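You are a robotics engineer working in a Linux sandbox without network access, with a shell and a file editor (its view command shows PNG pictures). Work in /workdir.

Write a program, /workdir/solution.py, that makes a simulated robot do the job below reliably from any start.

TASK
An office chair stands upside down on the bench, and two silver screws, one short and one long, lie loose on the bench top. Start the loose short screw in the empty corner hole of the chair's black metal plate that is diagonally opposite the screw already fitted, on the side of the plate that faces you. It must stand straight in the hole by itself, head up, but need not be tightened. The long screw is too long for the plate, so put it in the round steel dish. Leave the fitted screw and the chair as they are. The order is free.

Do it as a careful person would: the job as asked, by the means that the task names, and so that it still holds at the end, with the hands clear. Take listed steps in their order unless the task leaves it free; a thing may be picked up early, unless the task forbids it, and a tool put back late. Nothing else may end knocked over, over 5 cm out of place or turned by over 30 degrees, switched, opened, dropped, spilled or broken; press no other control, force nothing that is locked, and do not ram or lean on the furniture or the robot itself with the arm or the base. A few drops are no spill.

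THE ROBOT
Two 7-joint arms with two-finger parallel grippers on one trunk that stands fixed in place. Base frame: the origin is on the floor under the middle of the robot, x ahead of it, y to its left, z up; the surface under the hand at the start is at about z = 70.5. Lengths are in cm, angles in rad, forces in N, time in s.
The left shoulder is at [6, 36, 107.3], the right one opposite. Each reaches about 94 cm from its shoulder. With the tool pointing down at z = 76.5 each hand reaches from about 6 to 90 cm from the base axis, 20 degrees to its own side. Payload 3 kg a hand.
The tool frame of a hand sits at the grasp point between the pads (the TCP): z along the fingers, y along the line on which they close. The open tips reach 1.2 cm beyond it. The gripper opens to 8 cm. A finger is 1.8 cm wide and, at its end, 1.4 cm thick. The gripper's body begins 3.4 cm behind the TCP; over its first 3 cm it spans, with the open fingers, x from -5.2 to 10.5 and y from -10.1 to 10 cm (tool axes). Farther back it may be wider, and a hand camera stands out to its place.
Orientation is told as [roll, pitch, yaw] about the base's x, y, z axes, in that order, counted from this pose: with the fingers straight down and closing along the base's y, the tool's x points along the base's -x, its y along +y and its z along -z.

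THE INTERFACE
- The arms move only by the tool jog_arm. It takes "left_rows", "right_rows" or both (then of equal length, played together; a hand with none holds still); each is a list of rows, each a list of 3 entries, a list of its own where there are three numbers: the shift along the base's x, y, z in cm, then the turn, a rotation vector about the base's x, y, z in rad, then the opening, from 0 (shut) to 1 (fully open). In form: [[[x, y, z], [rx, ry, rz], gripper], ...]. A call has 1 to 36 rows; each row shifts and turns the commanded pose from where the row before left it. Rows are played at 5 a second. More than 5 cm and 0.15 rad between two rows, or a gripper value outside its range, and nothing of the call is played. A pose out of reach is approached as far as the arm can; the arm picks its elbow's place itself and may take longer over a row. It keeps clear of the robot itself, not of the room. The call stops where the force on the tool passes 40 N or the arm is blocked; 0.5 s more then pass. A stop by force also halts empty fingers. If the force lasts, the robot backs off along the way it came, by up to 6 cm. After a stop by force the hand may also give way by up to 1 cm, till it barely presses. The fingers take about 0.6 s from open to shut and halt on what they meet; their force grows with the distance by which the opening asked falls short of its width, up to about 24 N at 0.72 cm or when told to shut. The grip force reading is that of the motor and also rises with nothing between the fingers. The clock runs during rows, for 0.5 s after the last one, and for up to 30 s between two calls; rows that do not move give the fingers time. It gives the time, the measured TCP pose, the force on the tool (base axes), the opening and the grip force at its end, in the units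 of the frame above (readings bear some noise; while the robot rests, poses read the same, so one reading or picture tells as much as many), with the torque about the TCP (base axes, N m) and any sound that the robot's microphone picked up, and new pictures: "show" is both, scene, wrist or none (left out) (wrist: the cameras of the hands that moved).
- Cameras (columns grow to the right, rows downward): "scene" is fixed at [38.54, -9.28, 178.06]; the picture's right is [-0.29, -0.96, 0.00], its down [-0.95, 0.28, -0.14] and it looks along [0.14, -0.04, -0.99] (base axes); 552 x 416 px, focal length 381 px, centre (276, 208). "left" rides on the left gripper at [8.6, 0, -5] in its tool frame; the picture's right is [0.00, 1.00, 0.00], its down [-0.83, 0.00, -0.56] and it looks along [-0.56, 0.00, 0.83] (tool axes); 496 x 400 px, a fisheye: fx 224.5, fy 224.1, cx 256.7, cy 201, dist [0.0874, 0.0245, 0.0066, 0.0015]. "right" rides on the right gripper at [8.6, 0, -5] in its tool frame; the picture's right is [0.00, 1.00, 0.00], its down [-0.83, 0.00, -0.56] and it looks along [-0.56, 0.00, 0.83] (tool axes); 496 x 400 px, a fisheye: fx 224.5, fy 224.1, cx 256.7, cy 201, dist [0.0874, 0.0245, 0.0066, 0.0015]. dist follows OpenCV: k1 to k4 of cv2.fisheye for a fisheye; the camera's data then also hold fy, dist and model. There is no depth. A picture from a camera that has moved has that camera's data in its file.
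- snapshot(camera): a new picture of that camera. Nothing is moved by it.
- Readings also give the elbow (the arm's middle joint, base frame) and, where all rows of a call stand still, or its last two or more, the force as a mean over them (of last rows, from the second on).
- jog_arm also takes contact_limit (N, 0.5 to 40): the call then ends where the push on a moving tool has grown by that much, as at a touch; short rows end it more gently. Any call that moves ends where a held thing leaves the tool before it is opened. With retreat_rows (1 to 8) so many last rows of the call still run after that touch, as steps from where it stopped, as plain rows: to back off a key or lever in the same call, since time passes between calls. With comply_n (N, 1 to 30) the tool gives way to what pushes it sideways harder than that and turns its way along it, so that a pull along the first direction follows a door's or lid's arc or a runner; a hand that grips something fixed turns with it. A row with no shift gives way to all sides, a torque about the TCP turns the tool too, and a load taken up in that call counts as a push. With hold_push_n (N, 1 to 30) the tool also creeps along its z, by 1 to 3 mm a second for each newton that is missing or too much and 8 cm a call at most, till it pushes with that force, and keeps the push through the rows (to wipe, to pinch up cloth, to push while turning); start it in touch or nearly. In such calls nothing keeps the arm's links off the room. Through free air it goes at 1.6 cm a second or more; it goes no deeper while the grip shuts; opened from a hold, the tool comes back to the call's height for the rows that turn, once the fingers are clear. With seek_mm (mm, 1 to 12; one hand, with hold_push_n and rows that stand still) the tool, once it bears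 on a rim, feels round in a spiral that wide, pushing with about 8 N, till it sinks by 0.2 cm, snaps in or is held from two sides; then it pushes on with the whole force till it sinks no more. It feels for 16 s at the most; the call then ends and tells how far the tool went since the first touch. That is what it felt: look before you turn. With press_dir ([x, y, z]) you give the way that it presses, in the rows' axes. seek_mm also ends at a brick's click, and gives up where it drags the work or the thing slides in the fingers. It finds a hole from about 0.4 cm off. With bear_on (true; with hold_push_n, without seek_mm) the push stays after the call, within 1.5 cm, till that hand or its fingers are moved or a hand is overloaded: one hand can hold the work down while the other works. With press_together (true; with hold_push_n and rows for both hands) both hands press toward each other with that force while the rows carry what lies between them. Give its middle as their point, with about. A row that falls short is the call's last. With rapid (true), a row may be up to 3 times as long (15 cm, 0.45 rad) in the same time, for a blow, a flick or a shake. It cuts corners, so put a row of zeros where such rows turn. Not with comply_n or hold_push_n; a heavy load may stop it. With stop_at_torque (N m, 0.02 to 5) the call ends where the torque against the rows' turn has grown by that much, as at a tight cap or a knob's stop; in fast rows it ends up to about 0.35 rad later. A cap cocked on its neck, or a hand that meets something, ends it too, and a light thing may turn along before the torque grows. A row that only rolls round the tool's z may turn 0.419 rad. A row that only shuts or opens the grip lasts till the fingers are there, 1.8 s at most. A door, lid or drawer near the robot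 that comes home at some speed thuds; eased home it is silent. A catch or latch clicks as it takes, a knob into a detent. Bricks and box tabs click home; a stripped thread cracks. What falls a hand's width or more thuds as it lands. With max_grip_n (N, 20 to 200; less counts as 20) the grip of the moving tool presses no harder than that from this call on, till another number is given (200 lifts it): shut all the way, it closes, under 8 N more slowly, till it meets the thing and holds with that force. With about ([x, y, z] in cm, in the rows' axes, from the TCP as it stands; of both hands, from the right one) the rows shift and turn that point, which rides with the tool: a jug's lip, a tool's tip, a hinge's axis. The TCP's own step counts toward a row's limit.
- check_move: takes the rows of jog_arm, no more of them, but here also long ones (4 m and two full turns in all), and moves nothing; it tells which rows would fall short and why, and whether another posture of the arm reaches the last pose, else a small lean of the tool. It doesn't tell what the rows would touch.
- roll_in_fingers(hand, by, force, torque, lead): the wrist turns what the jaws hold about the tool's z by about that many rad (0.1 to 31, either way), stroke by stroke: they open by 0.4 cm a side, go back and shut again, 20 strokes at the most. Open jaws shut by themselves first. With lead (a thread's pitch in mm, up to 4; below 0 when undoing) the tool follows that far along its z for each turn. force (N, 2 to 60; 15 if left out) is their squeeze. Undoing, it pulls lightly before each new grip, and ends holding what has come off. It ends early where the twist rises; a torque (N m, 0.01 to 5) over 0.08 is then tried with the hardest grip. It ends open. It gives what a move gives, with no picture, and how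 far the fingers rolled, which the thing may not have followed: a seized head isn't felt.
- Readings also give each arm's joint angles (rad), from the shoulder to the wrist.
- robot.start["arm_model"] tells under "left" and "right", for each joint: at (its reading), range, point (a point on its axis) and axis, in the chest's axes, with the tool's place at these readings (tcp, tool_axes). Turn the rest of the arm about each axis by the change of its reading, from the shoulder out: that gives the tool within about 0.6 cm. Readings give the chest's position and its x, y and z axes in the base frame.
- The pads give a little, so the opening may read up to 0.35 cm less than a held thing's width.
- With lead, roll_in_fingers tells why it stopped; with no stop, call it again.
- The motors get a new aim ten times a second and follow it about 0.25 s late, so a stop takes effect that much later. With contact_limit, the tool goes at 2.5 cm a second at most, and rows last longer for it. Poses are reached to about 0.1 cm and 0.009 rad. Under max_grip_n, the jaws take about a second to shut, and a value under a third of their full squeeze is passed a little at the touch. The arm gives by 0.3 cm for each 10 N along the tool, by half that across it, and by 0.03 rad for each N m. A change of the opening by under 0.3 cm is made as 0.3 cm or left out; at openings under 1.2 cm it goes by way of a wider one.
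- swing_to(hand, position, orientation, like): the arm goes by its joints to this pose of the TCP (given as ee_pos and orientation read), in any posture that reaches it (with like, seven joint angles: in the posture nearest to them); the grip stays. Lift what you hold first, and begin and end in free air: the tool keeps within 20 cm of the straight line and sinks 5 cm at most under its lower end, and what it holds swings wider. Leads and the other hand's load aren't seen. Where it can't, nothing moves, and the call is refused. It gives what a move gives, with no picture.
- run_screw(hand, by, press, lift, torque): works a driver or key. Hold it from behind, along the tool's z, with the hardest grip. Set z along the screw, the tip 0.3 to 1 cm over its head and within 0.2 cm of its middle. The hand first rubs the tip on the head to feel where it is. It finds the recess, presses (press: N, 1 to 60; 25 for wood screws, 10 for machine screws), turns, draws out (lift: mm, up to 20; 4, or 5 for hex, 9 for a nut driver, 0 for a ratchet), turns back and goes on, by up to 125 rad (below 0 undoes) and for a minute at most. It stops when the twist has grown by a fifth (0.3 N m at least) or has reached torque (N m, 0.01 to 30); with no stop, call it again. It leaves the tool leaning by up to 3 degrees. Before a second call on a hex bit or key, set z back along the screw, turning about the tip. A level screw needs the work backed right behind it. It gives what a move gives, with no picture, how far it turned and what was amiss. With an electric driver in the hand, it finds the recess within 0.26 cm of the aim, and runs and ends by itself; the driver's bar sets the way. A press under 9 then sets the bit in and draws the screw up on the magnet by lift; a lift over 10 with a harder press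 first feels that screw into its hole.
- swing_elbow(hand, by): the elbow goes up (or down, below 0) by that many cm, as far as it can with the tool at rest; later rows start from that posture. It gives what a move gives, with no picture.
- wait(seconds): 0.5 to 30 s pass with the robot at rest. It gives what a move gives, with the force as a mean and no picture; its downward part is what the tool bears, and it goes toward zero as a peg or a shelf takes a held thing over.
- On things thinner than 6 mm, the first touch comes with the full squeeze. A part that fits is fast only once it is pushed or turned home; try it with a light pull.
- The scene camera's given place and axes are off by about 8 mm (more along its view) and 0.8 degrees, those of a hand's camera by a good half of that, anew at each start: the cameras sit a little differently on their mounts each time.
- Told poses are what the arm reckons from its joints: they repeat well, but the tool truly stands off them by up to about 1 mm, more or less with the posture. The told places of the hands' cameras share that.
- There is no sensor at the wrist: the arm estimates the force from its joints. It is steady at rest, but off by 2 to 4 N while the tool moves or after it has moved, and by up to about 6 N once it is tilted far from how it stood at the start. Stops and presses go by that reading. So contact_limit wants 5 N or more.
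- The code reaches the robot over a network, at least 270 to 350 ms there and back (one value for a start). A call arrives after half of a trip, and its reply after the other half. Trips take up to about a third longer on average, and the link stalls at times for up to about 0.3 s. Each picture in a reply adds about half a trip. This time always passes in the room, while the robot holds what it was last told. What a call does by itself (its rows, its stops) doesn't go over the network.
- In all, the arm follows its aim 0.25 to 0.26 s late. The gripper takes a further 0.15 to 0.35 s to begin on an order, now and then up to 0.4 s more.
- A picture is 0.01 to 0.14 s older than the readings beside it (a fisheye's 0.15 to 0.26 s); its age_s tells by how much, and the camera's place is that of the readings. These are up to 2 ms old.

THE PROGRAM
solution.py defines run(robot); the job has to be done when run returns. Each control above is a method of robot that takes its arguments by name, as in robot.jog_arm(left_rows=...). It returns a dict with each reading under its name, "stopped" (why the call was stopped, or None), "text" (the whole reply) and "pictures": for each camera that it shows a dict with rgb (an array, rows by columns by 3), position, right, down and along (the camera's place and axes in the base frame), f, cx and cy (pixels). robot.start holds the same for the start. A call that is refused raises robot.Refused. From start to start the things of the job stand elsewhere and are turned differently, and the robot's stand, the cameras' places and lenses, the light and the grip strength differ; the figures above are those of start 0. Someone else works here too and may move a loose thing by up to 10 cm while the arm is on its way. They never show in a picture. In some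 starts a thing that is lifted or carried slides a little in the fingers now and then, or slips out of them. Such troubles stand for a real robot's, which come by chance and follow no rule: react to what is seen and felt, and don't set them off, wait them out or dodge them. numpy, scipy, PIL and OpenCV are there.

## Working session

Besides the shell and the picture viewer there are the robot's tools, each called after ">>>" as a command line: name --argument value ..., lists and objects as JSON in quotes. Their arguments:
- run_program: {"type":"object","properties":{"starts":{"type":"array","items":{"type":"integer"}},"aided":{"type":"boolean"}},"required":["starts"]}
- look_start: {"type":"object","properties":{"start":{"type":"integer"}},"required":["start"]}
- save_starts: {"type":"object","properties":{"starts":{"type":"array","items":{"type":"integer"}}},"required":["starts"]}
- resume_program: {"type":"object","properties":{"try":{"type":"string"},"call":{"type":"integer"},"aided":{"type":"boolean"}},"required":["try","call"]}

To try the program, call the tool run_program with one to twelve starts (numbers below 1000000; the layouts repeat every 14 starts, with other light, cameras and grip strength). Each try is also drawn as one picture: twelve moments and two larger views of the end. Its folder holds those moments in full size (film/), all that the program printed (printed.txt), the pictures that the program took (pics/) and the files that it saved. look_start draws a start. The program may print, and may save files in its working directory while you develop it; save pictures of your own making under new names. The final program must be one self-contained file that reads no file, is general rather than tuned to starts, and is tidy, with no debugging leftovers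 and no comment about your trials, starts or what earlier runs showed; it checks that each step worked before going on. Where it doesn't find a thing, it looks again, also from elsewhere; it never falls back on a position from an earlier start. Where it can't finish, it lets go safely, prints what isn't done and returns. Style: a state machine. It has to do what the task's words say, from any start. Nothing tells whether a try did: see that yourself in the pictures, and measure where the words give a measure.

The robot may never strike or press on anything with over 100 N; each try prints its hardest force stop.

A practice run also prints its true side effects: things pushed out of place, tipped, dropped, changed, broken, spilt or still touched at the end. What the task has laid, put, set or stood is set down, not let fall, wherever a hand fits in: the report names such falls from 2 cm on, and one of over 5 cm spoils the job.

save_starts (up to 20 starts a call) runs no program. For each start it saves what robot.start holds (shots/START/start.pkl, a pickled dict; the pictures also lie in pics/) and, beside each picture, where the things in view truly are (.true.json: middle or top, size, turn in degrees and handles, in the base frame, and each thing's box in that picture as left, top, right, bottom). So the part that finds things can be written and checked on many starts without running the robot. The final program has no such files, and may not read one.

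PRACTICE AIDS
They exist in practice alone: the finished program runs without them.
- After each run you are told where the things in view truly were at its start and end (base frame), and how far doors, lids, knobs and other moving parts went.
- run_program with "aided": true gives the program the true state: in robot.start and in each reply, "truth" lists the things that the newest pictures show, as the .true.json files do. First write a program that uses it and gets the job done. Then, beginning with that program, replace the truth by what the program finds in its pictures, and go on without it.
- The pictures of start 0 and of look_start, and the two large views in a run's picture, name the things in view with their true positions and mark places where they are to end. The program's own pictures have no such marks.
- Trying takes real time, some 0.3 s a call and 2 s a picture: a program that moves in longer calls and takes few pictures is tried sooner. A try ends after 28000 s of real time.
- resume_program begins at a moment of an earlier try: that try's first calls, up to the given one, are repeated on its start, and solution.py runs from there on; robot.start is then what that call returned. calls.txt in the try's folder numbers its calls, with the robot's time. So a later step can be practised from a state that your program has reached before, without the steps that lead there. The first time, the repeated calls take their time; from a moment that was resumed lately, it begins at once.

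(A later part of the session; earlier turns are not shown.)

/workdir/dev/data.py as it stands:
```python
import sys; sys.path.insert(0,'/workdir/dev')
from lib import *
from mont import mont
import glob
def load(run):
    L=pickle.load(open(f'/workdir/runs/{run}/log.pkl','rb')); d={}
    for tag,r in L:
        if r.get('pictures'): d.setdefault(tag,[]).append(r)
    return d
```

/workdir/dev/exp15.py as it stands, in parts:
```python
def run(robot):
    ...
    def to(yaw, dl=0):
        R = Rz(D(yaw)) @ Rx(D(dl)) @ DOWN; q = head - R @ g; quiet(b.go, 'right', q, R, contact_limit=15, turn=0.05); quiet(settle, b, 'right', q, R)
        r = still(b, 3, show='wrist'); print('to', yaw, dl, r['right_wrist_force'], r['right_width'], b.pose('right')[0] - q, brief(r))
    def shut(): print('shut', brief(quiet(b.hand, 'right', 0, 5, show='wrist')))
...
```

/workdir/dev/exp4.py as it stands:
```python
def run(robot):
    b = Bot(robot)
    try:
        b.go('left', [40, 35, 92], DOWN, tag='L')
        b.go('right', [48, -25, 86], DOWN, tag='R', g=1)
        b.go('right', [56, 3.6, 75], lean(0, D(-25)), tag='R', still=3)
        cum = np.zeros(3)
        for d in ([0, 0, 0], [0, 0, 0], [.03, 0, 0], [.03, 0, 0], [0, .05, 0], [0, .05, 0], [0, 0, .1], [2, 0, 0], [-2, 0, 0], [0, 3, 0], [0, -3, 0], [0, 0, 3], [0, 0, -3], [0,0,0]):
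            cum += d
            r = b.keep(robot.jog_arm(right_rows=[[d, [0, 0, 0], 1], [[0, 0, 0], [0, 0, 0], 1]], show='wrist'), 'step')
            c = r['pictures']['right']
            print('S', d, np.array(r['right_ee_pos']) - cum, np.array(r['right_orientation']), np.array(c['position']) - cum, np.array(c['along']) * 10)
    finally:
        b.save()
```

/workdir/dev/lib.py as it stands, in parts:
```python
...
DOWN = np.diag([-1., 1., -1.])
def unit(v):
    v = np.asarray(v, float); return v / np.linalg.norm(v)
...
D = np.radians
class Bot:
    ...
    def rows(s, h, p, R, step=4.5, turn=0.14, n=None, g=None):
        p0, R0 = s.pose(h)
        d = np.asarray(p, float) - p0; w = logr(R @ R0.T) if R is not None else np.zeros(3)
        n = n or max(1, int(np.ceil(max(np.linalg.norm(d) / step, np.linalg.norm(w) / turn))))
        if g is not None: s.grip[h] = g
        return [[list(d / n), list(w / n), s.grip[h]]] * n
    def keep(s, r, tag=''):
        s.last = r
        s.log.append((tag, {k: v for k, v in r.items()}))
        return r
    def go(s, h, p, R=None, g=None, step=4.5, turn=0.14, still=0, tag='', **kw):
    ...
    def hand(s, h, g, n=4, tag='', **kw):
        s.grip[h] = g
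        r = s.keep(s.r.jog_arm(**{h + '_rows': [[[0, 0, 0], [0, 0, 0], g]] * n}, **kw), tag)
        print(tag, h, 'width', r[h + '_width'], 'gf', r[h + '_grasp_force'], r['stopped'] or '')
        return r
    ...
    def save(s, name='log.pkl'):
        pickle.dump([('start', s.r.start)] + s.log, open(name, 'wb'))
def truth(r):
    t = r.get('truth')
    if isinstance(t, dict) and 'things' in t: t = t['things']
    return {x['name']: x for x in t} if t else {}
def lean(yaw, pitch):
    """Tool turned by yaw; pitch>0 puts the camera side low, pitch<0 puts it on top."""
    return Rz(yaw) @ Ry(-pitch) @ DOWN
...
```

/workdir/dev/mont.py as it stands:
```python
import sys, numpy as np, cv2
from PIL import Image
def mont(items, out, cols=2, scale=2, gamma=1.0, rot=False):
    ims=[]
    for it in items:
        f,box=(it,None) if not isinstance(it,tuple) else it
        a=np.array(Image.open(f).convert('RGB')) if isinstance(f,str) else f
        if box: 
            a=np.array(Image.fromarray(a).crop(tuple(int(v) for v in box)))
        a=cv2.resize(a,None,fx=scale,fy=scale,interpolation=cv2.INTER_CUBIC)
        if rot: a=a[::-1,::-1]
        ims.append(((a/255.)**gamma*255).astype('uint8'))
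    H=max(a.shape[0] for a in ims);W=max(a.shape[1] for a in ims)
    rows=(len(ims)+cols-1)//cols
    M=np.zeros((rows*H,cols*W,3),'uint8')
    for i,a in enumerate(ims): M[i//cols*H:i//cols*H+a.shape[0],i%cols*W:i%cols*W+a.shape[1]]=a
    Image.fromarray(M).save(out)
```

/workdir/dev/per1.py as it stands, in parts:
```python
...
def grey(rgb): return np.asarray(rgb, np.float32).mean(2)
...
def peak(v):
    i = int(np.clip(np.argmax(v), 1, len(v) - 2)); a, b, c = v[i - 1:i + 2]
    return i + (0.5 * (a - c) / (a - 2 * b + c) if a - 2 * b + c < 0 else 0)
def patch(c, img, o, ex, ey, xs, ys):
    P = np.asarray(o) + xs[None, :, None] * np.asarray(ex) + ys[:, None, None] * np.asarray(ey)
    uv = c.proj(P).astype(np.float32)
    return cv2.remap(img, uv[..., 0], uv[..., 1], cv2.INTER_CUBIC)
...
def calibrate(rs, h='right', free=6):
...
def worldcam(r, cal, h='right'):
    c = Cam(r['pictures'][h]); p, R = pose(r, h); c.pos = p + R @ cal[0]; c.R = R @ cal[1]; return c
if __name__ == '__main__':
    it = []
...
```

View /tmp/a.png

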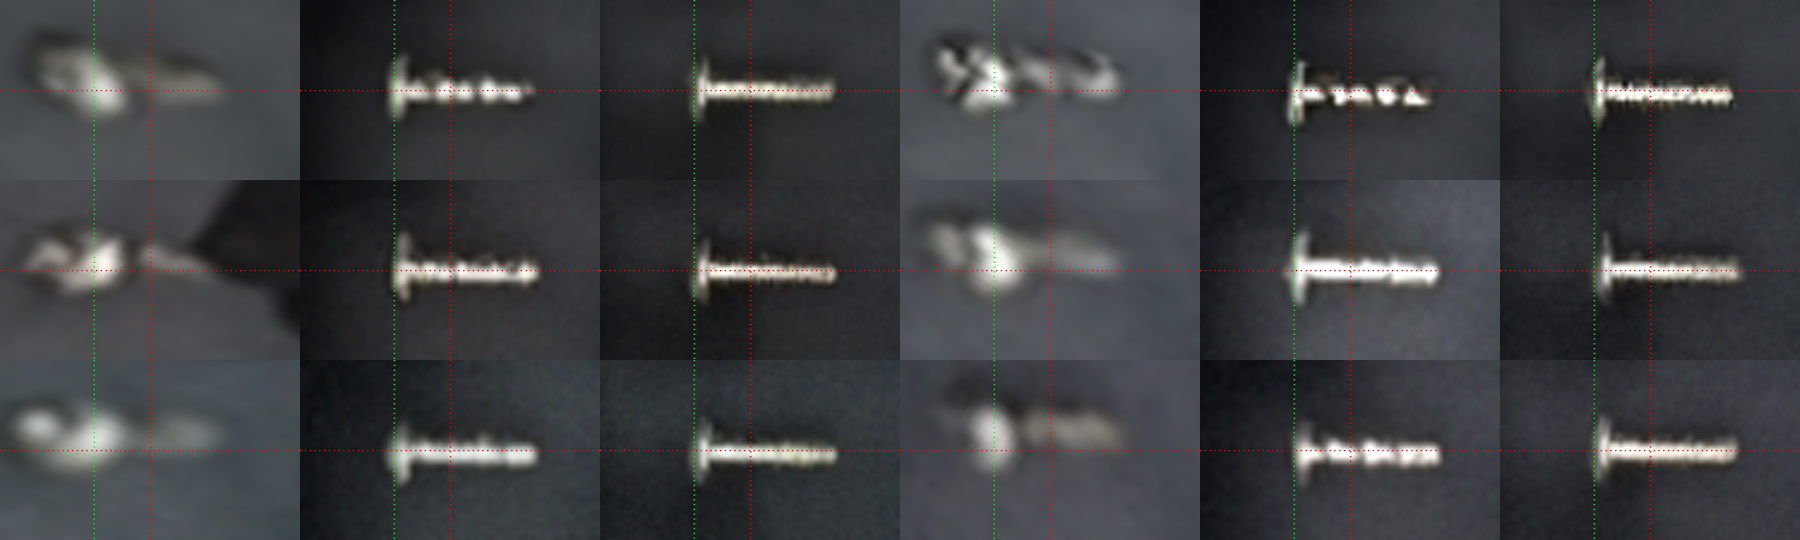

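```bash
cd /workdir; cat > dev/exp20.py <<'E'
def both(b, pl, Rl, pr, Rr, g=None, tag='', **kw):
    n = max(len(b.rows('left', pl, Rl)), len(b.rows('right', pr, Rr)))
    L = b.rows('left', pl, Rl, n=n, g=g); R = b.rows('right', pr, Rr, n=n, g=g)
    z = lambda h: [[[0, 0, 0], [0, 0, 0], b.grip[h]]] * 2
    return b.keep(b.r.jog_arm(left_rows=L + z('left'), right_rows=R + z('right'), **kw), tag)
def view(b, S, yaw, pitch, dist, tag, d=(-0.62, 0, 0.78), **kw):
    R = lean(D(yaw), D(pitch)); p = S - R @ (dist * unit(d) + [8.6, 0, -5])
    return b.go('right', p, R, still=3, show='wrist', tag=tag, **kw)
def run(robot):
    b = Bot(robot); T = truth(robot.start)
    import io, contextlib
    out = io.StringIO()
    try:
      with contextlib.redirect_stdout(out):
        both(b, np.array([28., 45, 98]), DOWN, np.array([40., -20, 92]), lean(D(60), 0), 1, 'park')
        r = b.go('right', [42, -18, 90], lean(D(150), D(-34)), still=3, show='both', tag='V0'); T.update(truth(r))
        r = b.go('right', [45, 3, 90], lean(D(185), D(-48)), still=3, show='both', tag='V1'); T.update(truth(r))
        b.go('right', [42, 3, 80], lean(D(160), D(-45)), still=3, show='wrist', tag='cal')
        for g in (0.6, 0.2): b.hand('right', g, 6, show='wrist', tag='cal')
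        H = np.array(T['near right plate hole']['top']); S = H + [-31.6, 2.5, -7]; Lg = H + [-32, 16.5, -7]
        view(b, Lg, 180, -40, 18, 'L0', g=0.4)
        view(b, Lg, 180, -45, 13, 'L1')
        for yaw, pitch in ((190, -45), (149, -45), (149, -10), (100, -45), (59, -10), (10, -40), (-31, -10), (-31, 25), (20, 25)):
            view(b, S, yaw, pitch, 13.5, 'HE')
        b.go('right', S + [-4, -8, 12], lean(D(90), 0))
        Dh = np.array(T['screw dish']['centre'])
        view(b, Dh, 150, -30, 24, 'D0', g=0.1)
        b.go('right', H + [-26, -6, 10], lean(D(180), D(-45)), still=3, show='wrist', tag='C0', g=1)
        b.go('right', H + [-14, 2, 6], lean(D(185), D(-48)), still=3, show='wrist', tag='C1', contact_limit=15)
        b.go('right', H + [-2, 0, 3.2], lean(D(180), D(-45)), still=3, show='wrist', tag='C2', contact_limit=15)
        b.go('right', H + [-2, 0, 3.2], lean(D(210), D(-45)), still=3, show='wrist', tag='C3', contact_limit=15)
    finally:
        b.save(); open('out.txt', 'w').write(out.getvalue())
E
cat dev/lib.py dev/exp20.py > solution.py
```

```text
(no output)
```

>>> run_program --starts '[6,7,9,11,13]' --aided true

```text
start 6: the program ran to its end; ended at 75 s after 23 calls; force stops 0; side effects: none; picture: runs/035_start6/film.png
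truly, at the start (base frame, cm): short screw middle [48.9, -1.4, 71.0], turned -90.0 degrees; near right plate hole top [80.4, -3.9, 78.0], turned -90.0 degrees; long screw middle [48.5, 12.6, 71.0], turned -90.0 degrees; screw dish middle [30.0, -10.2, 71.8], turned 164.0 degrees; castor middle [58.0, 3.6, 116.7], turned -90.0 degrees; stubby screwdriver middle [52.7, -40.9, 72.1], turned 87.0 degrees
truly, at the end (base frame, cm): short screw middle [48.9, -1.4, 71.0], turned -90.0 degrees; near right plate hole top [80.4, -3.9, 78.0], turned -90.0 degrees; long screw middle [48.5, 12.6, 71.0], turned -90.0 degrees; screw dish middle [30.0, -10.2, 71.8], turned 164.0 degrees; tension knob middle [89.5, 0.2, 85.2], turned to 360.0 degrees (shut 0.0, open 1440.0); tilt housing middle [88.1, 6.8, 84.0], turned to -0.0 degrees (shut 0.0, open 12.0); tilt mechanism middle [87.8, 8.1, 80.3], turned -78.0 degrees; chair seat middle [89.4, 9.2, 74.5], turned -90.0 degrees; height lever middle [96.9, 11.9, 84.5], turned to -0.0 degrees (shut 0.0, open 12.0); short screw middle [91.4, 19.2, 77.9], turned -70.0 degrees; gas lift middle [87.9, 7.5, 106.1], slid to -0.0 (shut -10.0, open 0.0); red screwdriver middle [83.8, 24.0, 80.0], turned -175.0 degrees; five-star base middle [87.9, 7.5, 112.1], turned to -0.0 degrees (shut 0.0, open 360.0); castor middle [58.0, 3.6, 116.7], turned -90.0 degrees
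truly, parts that move: tilt housing turns from 0 (shut) to 12 (open) degrees: -0 at the start, -0 to -0 on the way, -0 at the end; tension knob turns from 0 (shut) to 1440 (open) degrees: 360 at the start, 360 to 360 on the way, 360 at the end; gas lift slides from -100 (shut) to 0 (open) mm: -0 at the start, -0 to -0 on the way, -0 at the end; five-star base turns from 0 (shut) to 360 (open) degrees: -0 at the start, -0 to -0 on the way, -0 at the end; height lever turns from 0 (shut) to 12 (open) degrees: -0 at the start, -0 to -0 on the way, -0 at the end

start 7: the program ran to its end; ended at 75 s after 23 calls; force stops 0; side effects: none; picture: runs/035_start7/film.png
truly, at the start (base frame, cm): short screw middle [53.9, -6.4, 71.0], turned -90.0 degrees; near right plate hole top [85.5, -8.9, 78.0], turned -90.0 degrees; long screw middle [53.5, 7.6, 71.0], turned -90.0 degrees; screw dish middle [54.1, -21.7, 71.8], turned -105.0 degrees; castor middle [63.0, -1.4, 116.7], turned -90.0 degrees; gas lift middle [92.9, 2.5, 106.1], slid to -0.0 (shut -10.0, open 0.0); five-star base middle [92.9, 2.5, 112.1], turned to -0.0 degrees (shut 0.0, open 360.0); stubby screwdriver middle [57.8, -45.9, 72.1], turned 87.0 degrees; tilt housing middle [93.1, 1.8, 84.0], turned to -0.0 degrees (shut 0.0, open 12.0); tilt mechanism middle [92.8, 3.1, 80.3], turned -78.0 degrees; red screwdriver middle [88.8, 19.0, 80.0], turned -175.0 degrees; tension knob middle [94.5, -4.8, 85.2], turned to 360.0 degrees (shut 0.0, open 1440.0); chair seat middle [94.4, 4.2, 74.5], turned -90.0 degrees
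truly, at the end (base frame, cm): short screw middle [53.9, -6.4, 71.0], turned -90.0 degrees; near right plate hole top [85.5, -8.9, 78.0], turned -90.0 degrees; long screw middle [53.5, 7.6, 71.0], turned -90.0 degrees; screw dish middle [54.1, -21.7, 71.8], turned -105.0 degrees; tension knob middle [94.5, -4.8, 85.2], turned to 360.0 degrees (shut 0.0, open 1440.0); tilt housing middle [93.1, 1.8, 84.0], turned to -0.0 degrees (shut 0.0, open 12.0); tilt mechanism middle [92.8, 3.1, 80.3], turned -78.0 degrees; chair seat middle [94.4, 4.2, 74.5], turned -90.0 degrees; height lever middle [101.9, 7.0, 84.5], turned to -0.0 degrees (shut 0.0, open 12.0); short screw middle [96.4, 14.2, 77.9], turned -70.0 degrees; gas lift middle [92.9, 2.5, 106.1], slid to -0.0 (shut -10.0, open 0.0); red screwdriver middle [88.8, 19.0, 80.0], turned -175.0 degrees; five-star base middle [92.9, 2.5, 112.1], turned to -0.0 degrees (shut 0.0, open 360.0); castor middle [63.0, -1.4, 116.7], turned -90.0 degrees
truly, parts that move: gas lift slides from -100 (shut) to 0 (open) mm: -0 at the start, -0 to -0 on the way, -0 at the end; five-star base turns from 0 (shut) to 360 (open) degrees: -0 at the start, -0 to -0 on the way, -0 at the end; tilt housing turns from 0 (shut) to 12 (open) degrees: -0 at the start, -0 to -0 on the way, -0 at the end; tension knob turns from 0 (shut) to 1440 (open) degrees: 360 at the start, 360 to 360 on the way, 360 at the end; height lever turns from 0 (shut) to 12 (open) degrees: -0 at the start, -0 to -0 on the way, -0 at the end

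start 9: the program ran to its end; ended at 75 s after 23 calls; force stops 0; side effects: none; picture: runs/035_start9/film.png
truly, at the start (base frame, cm): short screw middle [48.9, 3.6, 71.0], turned -90.0 degrees; near right plate hole top [80.5, 1.1, 78.0], turned -90.0 degrees; long screw middle [48.5, 17.6, 71.0], turned -90.0 degrees; screw dish middle [38.9, -6.7, 71.8], turned -89.0 degrees; castor middle [58.0, 8.6, 116.7], turned -90.0 degrees; gas lift middle [87.9, 12.5, 106.1], slid to -0.0 (shut -10.0, open 0.0); five-star base middle [87.9, 12.5, 112.1], turned to -0.0 degrees (shut 0.0, open 360.0); castor socket middle [80.7, -16.7, 113.5], turned to 0.0 degrees (shut 0.0, open 360.0); tilt housing middle [88.1, 11.8, 84.0], turned to -0.0 degrees (shut 0.0, open 12.0); red screwdriver middle [83.8, 29.0, 80.0], turned -175.0 degrees; stubby screwdriver middle [52.7, -35.9, 72.1], turned 87.0 degrees; tilt mechanism middle [87.8, 13.1, 80.3], turned -78.0 degrees; tension knob middle [89.5, 5.2, 85.2], turned to 360.0 degrees (shut 0.0, open 1440.0); chair seat middle [89.4, 14.2, 74.5], turned -90.0 degrees; height lever middle [96.9, 16.9, 84.5], turned to -0.0 degrees (shut 0.0, open 12.0)
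truly, at the end (base frame, cm): short screw middle [48.9, 3.6, 71.0], turned -90.0 degrees; near right plate hole top [80.5, 1.1, 78.0], turned -90.0 degrees; long screw middle [48.5, 17.6, 71.0], turned -90.0 degrees; screw dish middle [38.9, -6.7, 71.8], turned -89.0 degrees; tension knob middle [89.5, 5.2, 85.2], turned to 360.0 degrees (shut 0.0, open 1440.0); tilt housing middle [88.1, 11.8, 84.0], turned to -0.0 degrees (shut 0.0, open 12.0); tilt mechanism middle [87.8, 13.1, 80.3], turned -78.0 degrees; chair seat middle [89.4, 14.2, 74.5], turned -90.0 degrees; height lever middle [96.9, 16.9, 84.5], turned to -0.0 degrees (shut 0.0, open 12.0); short screw middle [91.4, 24.2, 77.9], turned -70.0 degrees; gas lift middle [87.9, 12.5, 106.1], slid to -0.0 (shut -10.0, open 0.0); red screwdriver middle [83.8, 29.0, 80.0], turned -175.0 degrees; five-star base middle [87.9, 12.5, 112.1], turned to -0.0 degrees (shut 0.0, open 360.0); castor socket middle [80.7, -16.7, 113.5], turned to 0.0 degrees (shut 0.0, open 360.0); castor middle [58.0, 8.6, 116.7], turned -90.0 degrees
truly, parts that move: gas lift slides from -100 (shut) to 0 (open) mm: -0 at the start, -0 to -0 on the way, -0 at the end; five-star base turns from 0 (shut) to 360 (open) degrees: -0 at the start, -0 to -0 on the way, -0 at the end; castor socket turns from 0 (shut) to 360 (open) degrees: 0 at the start, 0 to 0 on the way, 0 at the end; tilt housing turns from 0 (shut) to 12 (open) degrees: -0 at the start, -0 to -0 on the way, -0 at the end; tension knob turns from 0 (shut) to 1440 (open) degrees: 360 at the start, 360 to 360 on the way, 360 at the end; height lever turns from 0 (shut) to 12 (open) degrees: -0 at the start, -0 to -0 on the way, -0 at the end

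start 11: the program ran to its end; ended at 72 s after 23 calls; force stops 0; side effects: none; picture: runs/035_start11/film.png
truly, at the start (base frame, cm): short screw middle [53.9, 3.6, 71.0], turned -90.0 degrees; near right plate hole top [85.5, 1.1, 78.0], turned -90.0 degrees; long screw middle [53.5, 17.6, 71.0], turned -90.0 degrees; screw dish middle [69.8, -21.9, 71.8], turned 83.0 degrees; castor middle [63.0, 8.6, 116.7], turned -90.0 degrees; castor socket middle [85.7, -16.7, 113.5], turned to 0.0 degrees (shut 0.0, open 360.0); stubby screwdriver middle [57.7, -35.9, 72.1], turned 87.0 degrees; castor middle [81.7, 38.5, 116.7], turned -90.0 degrees; tension knob middle [94.5, 5.2, 85.2], turned to 360.0 degrees (shut 0.0, open 1440.0)
truly, at the end (base frame, cm): short screw middle [53.9, 3.6, 71.0], turned -90.0 degrees; near right plate hole top [85.5, 1.1, 78.0], turned -90.0 degrees; long screw middle [53.5, 17.6, 71.0], turned -90.0 degrees; screw dish middle [69.8, -21.9, 71.8], turned 83.0 degrees; tension knob middle [94.5, 5.2, 85.2], turned to 360.0 degrees (shut 0.0, open 1440.0); tilt housing middle [93.1, 11.8, 84.0], turned to -0.0 degrees (shut 0.0, open 12.0); tilt mechanism middle [92.8, 13.1, 80.3], turned -78.0 degrees; chair seat middle [94.4, 14.2, 74.5], turned -90.0 degrees; height lever middle [101.9, 16.9, 84.5], turned to -0.0 degrees (shut 0.0, open 12.0); short screw middle [96.4, 24.2, 77.9], turned -70.0 degrees; gas lift middle [92.9, 12.5, 106.1], slid to -0.0 (shut -10.0, open 0.0); red screwdriver middle [88.8, 29.0, 80.0], turned -175.0 degrees; five-star base middle [92.9, 12.5, 112.1], turned to -0.0 degrees (shut 0.0, open 360.0); castor socket middle [85.7, -16.7, 113.5], turned to 0.0 degrees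 (shut 0.0, open 360.0); castor middle [63.0, 8.6, 116.7], turned -90.0 degrees
truly, parts that move: castor socket turns from 0 (shut) to 360 (open) degrees: 0 at the start, 0 to 0 on the way, 0 at the end; tension knob turns from 0 (shut) to 1440 (open) degrees: 360 at the start, 360 to 360 on the way, 360 at the end; tilt housing turns from 0 (shut) to 12 (open) degrees: -0 at the start, -0 to -0 on the way, -0 at the end; gas lift slides from -100 (shut) to 0 (open) mm: -0 at the start, -0 to -0 on the way, -0 at the end; five-star base turns from 0 (shut) to 360 (open) degrees: -0 at the start, -0 to -0 on the way, -0 at the end; height lever turns from 0 (shut) to 12 (open) degrees: -0 at the start, -0 to -0 on the way, -0 at the end

start 13: the program ran to its end; ended at 74 s after 23 calls; force stops 0; side effects: none; picture: runs/035_start13/film.png
truly, at the start (base frame, cm): short screw middle [48.9, 8.6, 71.0], turned -90.0 degrees; near right plate hole top [80.5, 6.1, 78.0], turned -90.0 degrees; long screw middle [48.5, 22.6, 71.0], turned -90.0 degrees; screw dish middle [37.0, -14.4, 71.8], turned 23.0 degrees; castor middle [58.0, 13.6, 116.7], turned -90.0 degrees; stubby screwdriver middle [52.8, -30.9, 72.1], turned 87.0 degrees; gas lift middle [87.9, 17.5, 106.1], slid to -0.0 (shut -10.0, open 0.0); five-star base middle [87.9, 17.5, 112.1], turned to -0.0 degrees (shut 0.0, open 360.0)
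truly, at the end (base frame, cm): short screw middle [48.9, 8.6, 71.0], turned -90.0 degrees; near right plate hole top [80.5, 6.1, 78.0], turned -90.0 degrees; long screw middle [48.5, 22.6, 71.0], turned -90.0 degrees; screw dish middle [37.0, -14.4, 71.8], turned 23.0 degrees; tension knob middle [89.5, 10.2, 85.2], turned to 360.0 degrees (shut 0.0, open 1440.0); tilt housing middle [88.1, 16.8, 84.0], turned to -0.0 degrees (shut 0.0, open 12.0); tilt mechanism middle [87.8, 18.1, 80.3], turned -78.0 degrees; chair seat middle [89.4, 19.2, 74.5], turned -90.0 degrees; height lever middle [96.9, 22.0, 84.5], turned to -0.0 degrees (shut 0.0, open 12.0); short screw middle [91.4, 29.2, 77.9], turned -70.0 degrees; gas lift middle [87.9, 17.5, 106.1], slid to -0.0 (shut -10.0, open 0.0); red screwdriver middle [83.8, 34.0, 80.0], turned -175.0 degrees; five-star base middle [87.9, 17.5, 112.1], turned to -0.0 degrees (shut 0.0, open 360.0); castor middle [58.0, 13.6, 116.7], turned -90.0 degrees
truly, parts that move: gas lift slides from -100 (shut) to 0 (open) mm: -0 at the start, -0 to -0 on the way, -0 at the end; five-star base turns from 0 (shut) to 360 (open) degrees: -0 at the start, -0 to -0 on the way, -0 at the end; tilt housing turns from 0 (shut) to 12 (open) degrees: -0 at the start, -0 to -0 on the way, -0 at the end; tension knob turns from 0 (shut) to 1440 (open) degrees: 360 at the start, 360 to 360 on the way, 360 at the end; height lever turns from 0 (shut) to 12 (open) degrees: -0 at the start, -0 to -0 on the way, -0 at the end
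```

```bash
cd /workdir; cat > /tmp/m1.py <<'E'
import sys; sys.path.insert(0,'/workdir/dev')
from data import *
it=[]
for s,tags in ((9,['V0','V1','D0','C0']),(11,['V0','V1','D0','C0']),(7,['L1','C1','C2','C3'])):
    d=load(f'035_start{s}')
    it+=[d[t][0]['pictures']['right']['rgb'] for t in tags]
mont(it,'/tmp/a.png',cols=4,scale=1)
E
python /tmp/m1.py; cut -c1-170 runs/035_start11/out.txt | grep -v 'err \[[ -]*0\.[01]*[0-9]* *[ -]0\.[0-9]* *[ -]0\.[0-9]* *\] rerr 0.0[01]' | head
```

```text
cal right width 4.8 gf 0.0 
cal right width 1.6 gf 0.1 
```

View /tmp/a.png

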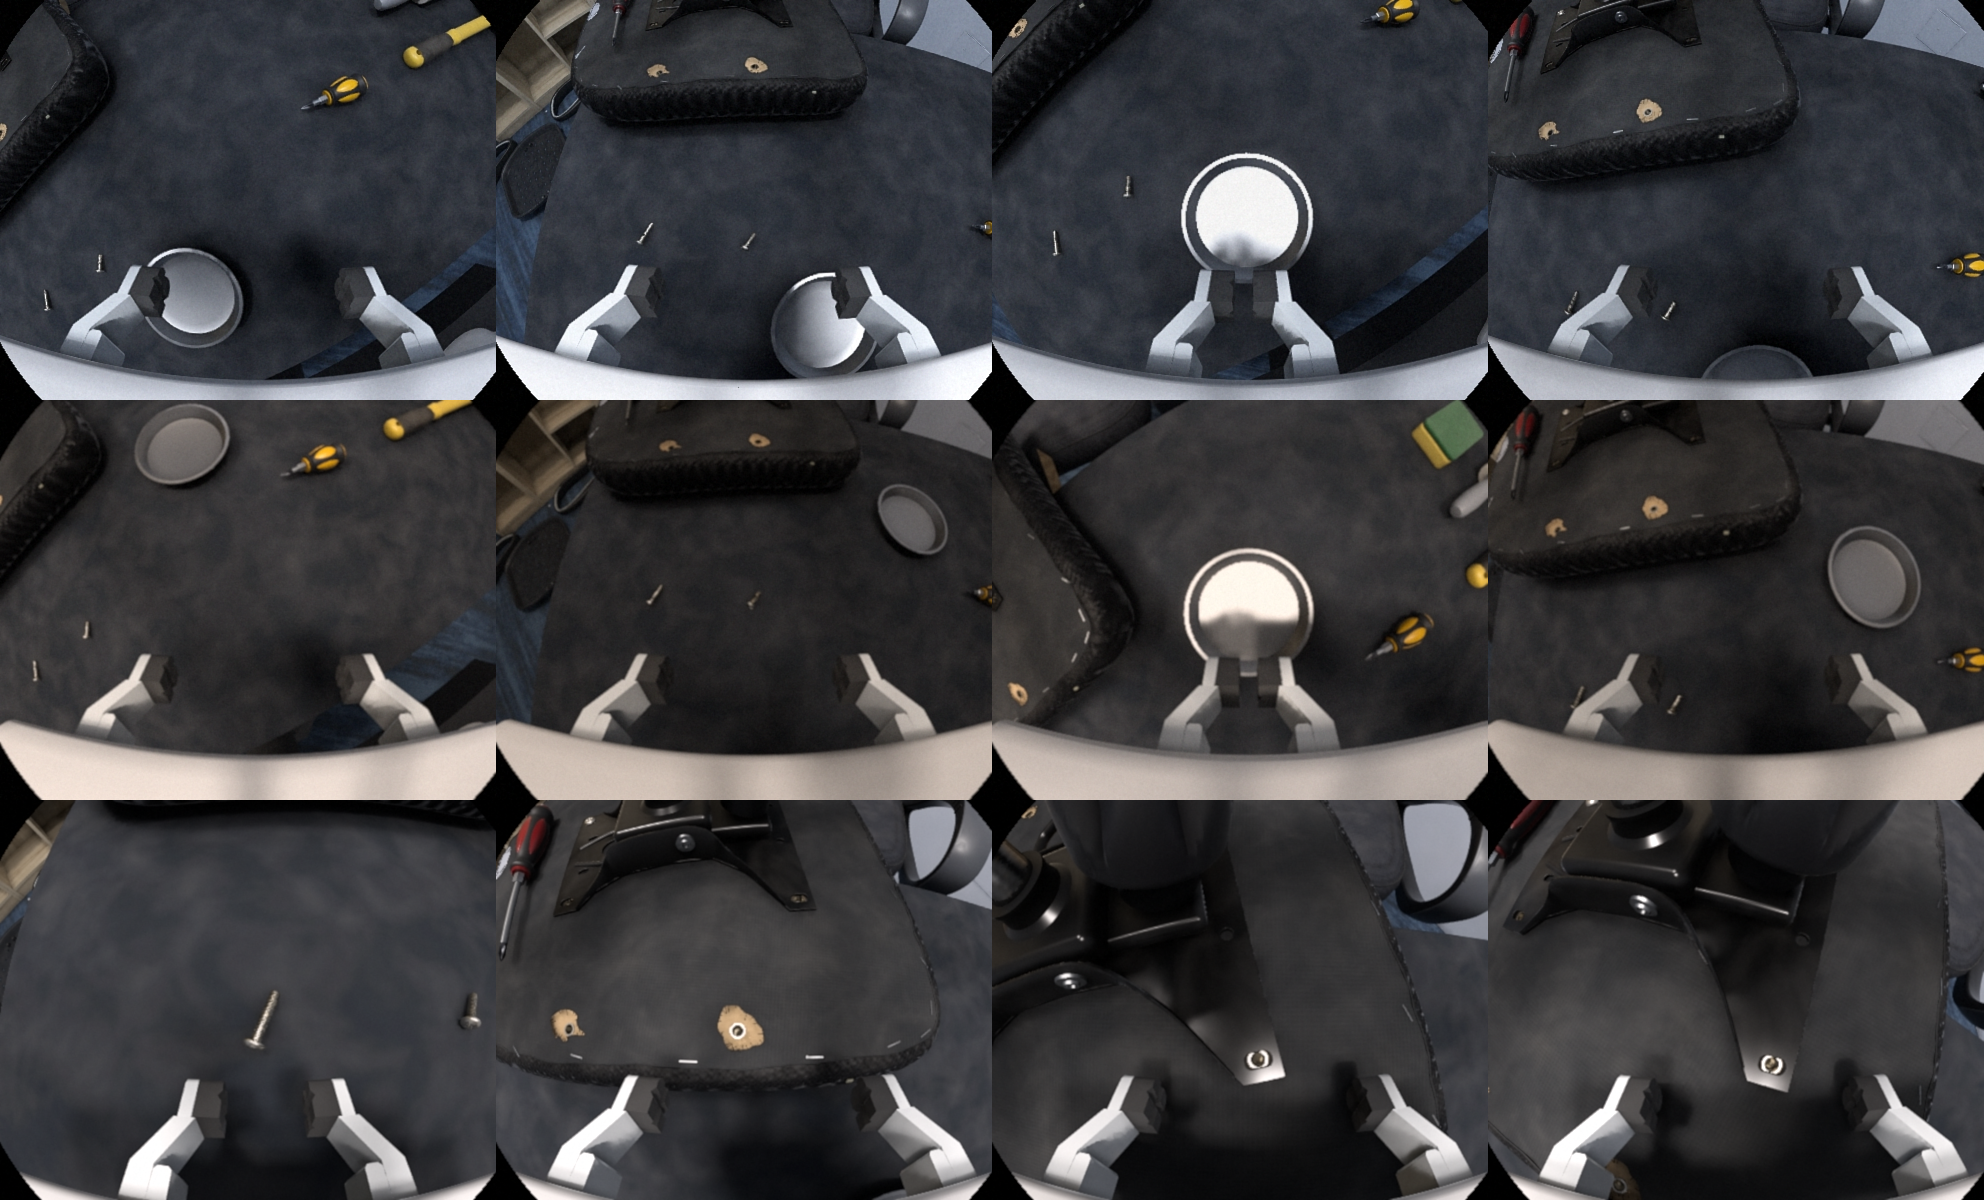

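```bash
cd /workdir; cat > dev/per2.py <<'E'
from per1 import *
import per1
BENCH = 70.5
def heading(a): return np.array([np.cos(a), np.sin(a), 0.0])
def lift(im, size):
    k = cv2.getStructuringElement(cv2.MORPH_RECT, (size, size)); s = cv2.GaussianBlur(im, (0, 0), size / 24)
    return im - cv2.blur(cv2.morphologyEx(s, cv2.MORPH_OPEN, k), (size, size))
def fit_screw(c, g, guess, dbg=None):
    step = 0.04; xs = np.arange(-4, 4, step); o = np.array([guess[0], guess[1], BENCH + 0.5])
    im = cv2.GaussianBlur(lift(patch(c, g, o, [1, 0, 0], [0, 1, 0], xs, xs), 45), (0, 0), 2.5)
    top = im[50:150, 50:150].max()
    n, lab, st, cen = cv2.connectedComponentsWithStats(cv2.morphologyEx((im > max(10, 0.2 * top)).astype('uint8'), cv2.MORPH_CLOSE, np.ones((9, 9))))
    k = min((k for k in range(1, n) if st[k, 4] > 200), key=lambda k: np.linalg.norm(cen[k] - 100), default=None)
    if k is None: return None
    pts = xs[np.argwhere(lab == k)[:, ::-1]]; m = pts.mean(0)
    e = np.linalg.svd(pts - m, full_matrices=False)[2][0]; t = (pts - m) @ e; w = (pts - m) @ [-e[1], e[0]]
    if (np.abs(w[t > t.max() - 0.6]) > 0.35).sum() > (np.abs(w[t < t.min() + 0.6]) > 0.35).sum(): e, t = -e, -t
    yaw = np.arctan2(e[1], e[0]); head = np.r_[o[:2] + m + e * (t.min() + 0.3), BENCH + 0.65]; length = np.ptp(t) - 0.35
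    step = 0.02; xs = np.arange(-1.5, 4.5, step); ys = np.arange(-70, 71) * step
    for _ in range(3):
        ax = heading(yaw) - [0, 0, 0.35 / length]; side = heading(yaw + np.pi / 2)
        raw = patch(c, g, head, ax, side, xs, ys)
        im = raw - np.median(raw[np.abs(ys) > 0.8], axis=0)
        shank = (xs > 0.35) & (xs < length - 0.1); core = np.abs(ys) < 0.2
        level = np.median(im[core][:, shank].mean(0))
        cl = np.clip(im / max(level, 5), 0.15, 0.6) - 0.15
        band = np.abs(ys) < 0.5; wt = cl[band][:, shank].sum(0) + 1e-6
        slope, off = np.polyfit(xs[shank], (ys[band] @ cl[band][:, shank]) / wt, 1, w=np.sqrt(wt))
        wings = gaussian_filter1d(im[(np.abs(ys) > 0.36) & (np.abs(ys) < 0.6)].mean(0), 3)
        rim = xs[0] + step * peak(np.where(np.abs(xs) < 0.7, wings, 0))
        along = gaussian_filter1d(cl[core].mean(0), 4, order=1)
        end = xs[0] + step * peak(np.where(np.abs(xs - length) < 0.5, -along, 0))
        head = head + heading(yaw) * rim + side * (off + slope * rim); yaw += np.arctan(slope); length = end - rim
    if dbg is not None:
        v = np.dstack([np.clip(raw, 0, 255).astype('uint8')] * 3); v[70, ::4] = [255, 0, 0]; v[::4, 75] = [255, 0, 0]; v[::4, min(299, int(75 + length / step))] = [0, 255, 0]; dbg.append(v)
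    return head, yaw, length, wings.max() / level, level
if __name__ == '__main__':
    it = []
    for s in (6, 7, 9, 11, 13):
        d = load(f'035_start{s}')
        cal = calibrate([(r, r['right_width']) for r in d['cal']])
        print(s, cal[2].x[:3], np.degrees(cal[2].x[3:]), 'res px', np.round(cal[2].fun[:12] * .2, 2), [r['right_width'] for r in d['cal']])
        S = np.array(truth(d['start'][0])['short screw']['centre'])
        if S[0] > 70: S = np.array(truth(d['start'][0])['near right plate hole']['top']) + [-31.6, 2.5, -7]
        for r in d['HE']:
            c = worldcam(r, cal); h, yaw, L, w, lv = fit_screw(c, grey(c.rgb), S, it)
            if s in (6, 13): print('  ', np.round(np.degrees(r['right_orientation'])), 'ax %.2f lat %.2f yaw %.1f L %.2f wing %.2f lv %d' % ((h - S) @ heading(D(-31)), (h - S) @ heading(D(59)), np.degrees(yaw), L, w, lv))
        for r in d['L0'] + d['L1']:
            c = worldcam(r, cal); print('  long', np.round(np.hstack(fit_screw(c, grey(c.rgb), S + [-.4, 14, 0], it)), 2))
    mont(it, '/tmp/a.png', cols=11, scale=0.6)
E
cd dev; python per2.py
```

```text
6 [-0.087 -0.11   0.156] [-0.074  0.008  0.077] res px [-0.25  0.02  0.27  0.03  0.06 -0.06 -0.08  0.03  0.48  0.06 -0.47 -0.07] [8.0, 4.8, 1.6]
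   [   0.   45. -170.] ax -0.78 lat 0.02 yaw -27.1 L 2.21 wing 0.49 lv 45
   [ -0.  45. 149.] ax -0.73 lat 0.04 yaw -30.3 L 2.17 wing 0.42 lv 51
   [  0.  10. 149.] ax -1.00 lat -0.02 yaw -27.9 L 2.35 wing 0.89 lv 81
   [ -0.  45. 100.] ax -0.80 lat -0.13 yaw -29.8 L 2.21 wing 0.26 lv 54
   [ 0. 10. 59.] ax -0.99 lat -0.17 yaw -29.0 L 2.25 wing 0.93 lv 68
   [ 0. 40. 10.] ax -1.11 lat -0.15 yaw -28.5 L 2.23 wing 0.17 lv 95
   [  0.  10. -31.] ax -0.99 lat -0.02 yaw -30.3 L 2.25 wing 0.85 lv 79
   [ -1. -25. -31.] ax -0.72 lat -0.02 yaw -32.3 L 1.71 wing 0.44 lv 104
   [  0. -25.  20.] ax -0.55 lat -0.03 yaw -31.2 L 1.81 wing 2.61 lv 44
  long [47.44 13.22 71.15 -0.4   2.95  0.21 97.34]
  long [47.42 13.15 71.15 -0.39  2.99  0.39 67.13]
7 [-0.664 -0.335  1.241] [0.061 0.069 0.058] res px [-0.26  0.02  0.24 -0.06  0.13 -0.09 -0.09  0.01  0.39  0.05 -0.41  0.05] [8.0, 4.8, 1.61]
  long [ 52.46   8.15  71.15  -0.4    2.97   0.12 104.34]
  long [52.4   8.18 71.15 -0.4   3.05  0.3  78.35]
9 [-0.184  0.238  0.389] [ 0.55   0.024 -0.233] res px [-0.24 -0.17  0.2   0.13  0.01  0.09 -0.08 -0.03  0.46  0.36 -0.38 -0.39] [8.0, 4.8, 1.6]
  long [47.26 18.22 71.15 -0.39  3.    0.2  86.96]
  long [47.35 18.16 71.15 -0.38  2.97  0.36 70.95]
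11 [-0.2    0.029 -0.364] [ 0.174 -0.052  0.092] res px [-0.31  0.08  0.23  0.08  0.11 -0.06 -0.1  -0.05  0.46  0.   -0.39 -0.05] [8.0, 4.8, 1.6]
  long [52.32 18.26 71.15 -0.4   3.01  0.15 85.79]
  long [52.31 18.23 71.15 -0.4   3.07  0.28 56.82]
13 [0.067 0.143 0.226] [0.431 0.028 0.183] res px [-0.34  0.04  0.16  0.06  0.08  0.02 -0.08 -0.05  0.51 -0.03 -0.34 -0.03] [8.0, 4.8, 1.6]
   [  -0.   45. -170.] ax -0.68 lat 0.21 yaw -30.5 L 2.20 wing 0.36 lv 31
   [  0.  45. 149.] ax -0.70 lat 0.09 yaw -30.7 L 2.23 wing 0.51 lv 33
   [  0.  10. 149.] ax -1.00 lat -0.02 yaw -28.3 L 2.28 wing 0.67 lv 90
   [ -0.  45. 100.] ax -0.70 lat -0.11 yaw -31.2 L 2.12 wing 0.08 lv 53
   [-0. 10. 59.] ax -0.94 lat -0.12 yaw -29.0 L 2.30 wing 0.84 lv 67
   [ 0. 40. 10.] ax -1.05 lat -0.09 yaw -30.5 L 2.26 wing 0.19 lv 75
   [  0.  10. -31.] ax -0.88 lat -0.02 yaw -27.8 L 2.17 wing 0.95 lv 46
numpy/_core/fromnumeric.py:3860: RuntimeWarning: Mean of empty slice.
  return _methods._mean(a, axis=axis, dtype=dtype,
numpy/_core/_methods.py:144: RuntimeWarning: invalid value encountered in divide
  ret = ret.dtype.type(ret / rcount)
Traceback (most recent call last):
  File "/workdir/dev/per2.py", line 46, in <module>
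    c = worldcam(r, cal); h, yaw, L, w, lv = fit_screw(c, grey(c.rgb), S, it)
                                             ~~~~~~~~~^^^^^^^^^^^^^^^^^^^^^^^
  File "/workdir/dev/per2.py", line 28, in fit_screw
    slope, off = np.polyfit(xs[shank], (ys[band] @ cl[band][:, shank]) / wt, 1, w=np.sqrt(wt))
                 ~~~~~~~~~~^^^^^^^^^^^^^^^^^^^^^^^^^^^^^^^^^^^^^^^^^^^^^^^^^^^^^^^^^^^^^^^^^^^
TypeError: expected non-empty vector for x
```

View /tmp/a.png

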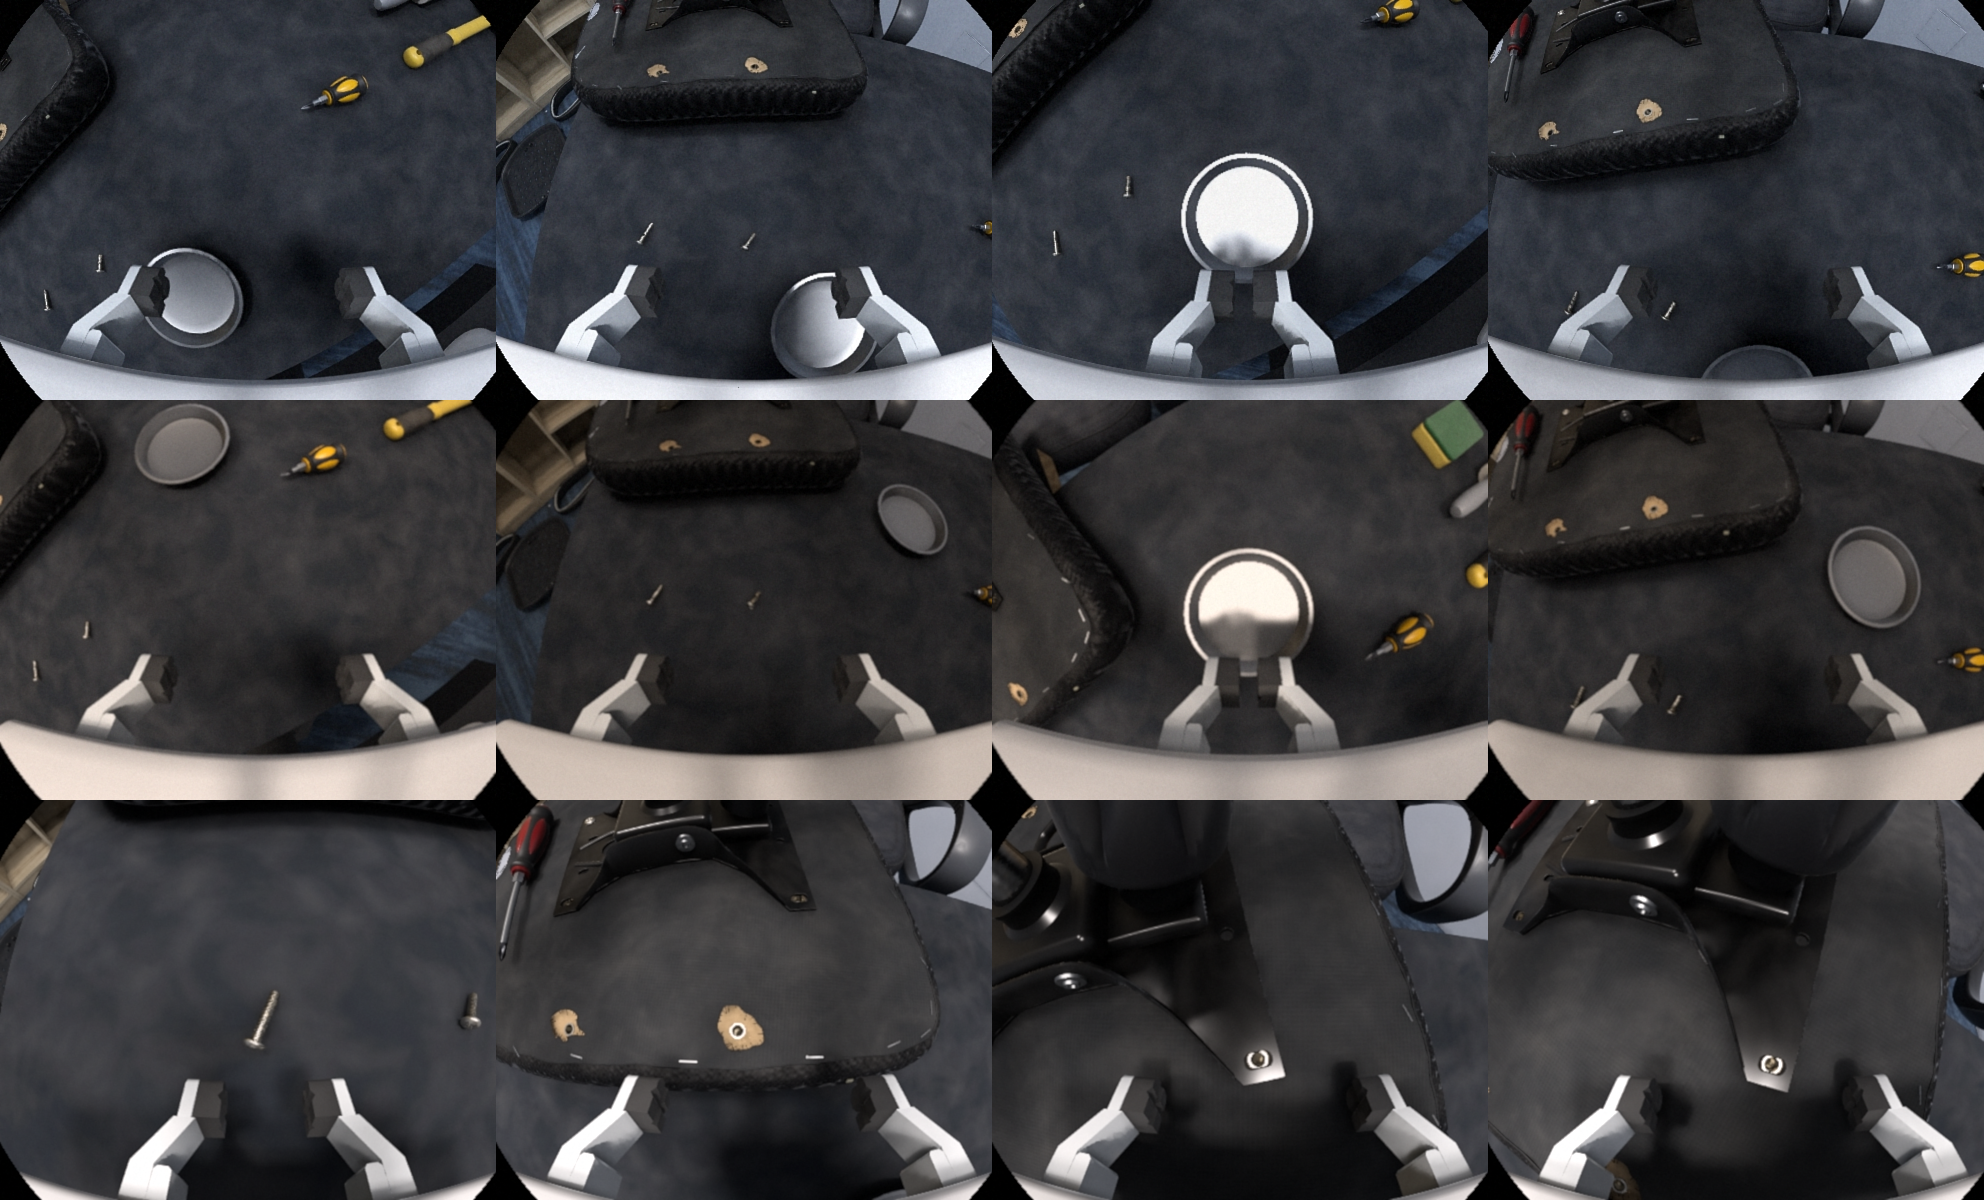

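```bash
cd /workdir; cat > dev/he.py <<'E'
from per2 import *
DS = {s: load(f'035_start{s}') for s in (6, 7, 9, 11, 13)}
def meas(tip, it=None):
    per1.TIP[:] = tip; out = []; info = []
    for s, d in DS.items():
        cal = calibrate([(r, r['right_width']) for r in d['cal']]); info.append(np.r_[cal[2].x[:3], np.degrees(cal[2].x[3:]), np.abs(cal[2].fun[:12] * .2).max()])
        S = np.array(truth(d['start'][0])['near right plate hole']['top']) + [-31.6, 2.5, -7]; m = []
        for r in d['HE'][:7]:
            c = worldcam(r, cal); h, yaw, L, w, lv = fit_screw(c, grey(c.rgb), S, it)
            m.append([(h - S) @ heading(D(-31)), (h + L * heading(yaw) - S) @ heading(D(-31)), (h + 0.5 * L * heading(yaw) - S) @ heading(D(59)), np.degrees(yaw)])
        out.append(m)
    return np.array(out), np.array(info)
for y in (1.09, 1.11, 1.13): print(y, meas([0.9, y, 0.95])[1][:, -1])
t0 = np.array([0.9, 1.11, 0.95]); m0, i0 = meas(t0)
mx, _ = meas(t0 + [.2, 0, 0]); mz, _ = meas(t0 + [0, 0, .2])
cen = lambda m: (m - m.mean(1, keepdims=True))[..., :3]
for cols in ([0], [1], [2], [0, 1, 2]):
    A = np.stack([cen(mx - m0)[..., cols].ravel(), cen(mz - m0)[..., cols].ravel()], 1) / .2
    x = np.linalg.lstsq(A, -cen(m0)[..., cols].ravel(), rcond=None)[0]; print(cols, x, (cen(m0)[..., cols].ravel() + A @ x).std())
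it = []; m, i = meas(t0 + [x[0], 0, x[1]], it); print(i); print(m.mean(0)); print(m.std(0))
mont(it, '/tmp/a.png', cols=7, scale=0.9)
E
cd dev; python he.py
```

```text
1.09 [1.176 1.196 1.181 1.14  1.2  ]
1.11 [0.94  0.931 0.94  0.911 0.965]
1.13 [0.707 0.669 0.7   0.684 0.733]
[0] [-1.637  2.219] 0.08490023189096159
[1] [ 0.316 -0.251] 0.06937014059888488
[2] [-0.172  0.253] 0.02901723432848932
[0, 1, 2] [-0.798  1.148] 0.07262026961620266
[[-0.964 -0.106  1.112 -0.06   0.032  0.086  0.95 ]
 [-1.365 -1.314  2.073 -3.27   0.1   -5.009  6.598]
 [-1.065  0.263  1.355  0.767  0.049 -0.198  0.895]
 [-1.075  0.028  0.598  0.17  -0.034  0.087  0.908]
 [-0.812  0.138  1.181  0.425  0.054  0.166  0.971]]
[[ -0.765   1.252   0.079 -28.91 ]
 [ -0.743   1.252   0.03  -30.286]
 [ -0.976   1.091   0.017 -27.763]
 [ -1.969   1.199  -0.071 -29.712]
 [ -0.902   1.166  -0.014 -28.158]
 [ -0.942   1.09   -0.007 -29.71 ]
 [ -0.804   1.242   0.046 -28.557]]
[[0.1   0.138 0.03  1.145]
 [0.086 0.113 0.07  0.859]
 [0.063 0.099 0.057 1.615]
 [0.978 0.078 0.106 0.798]
 [0.065 0.051 0.078 0.309]
 [0.066 0.06  0.033 1.366]
 [0.086 0.087 0.052 1.825]]
```

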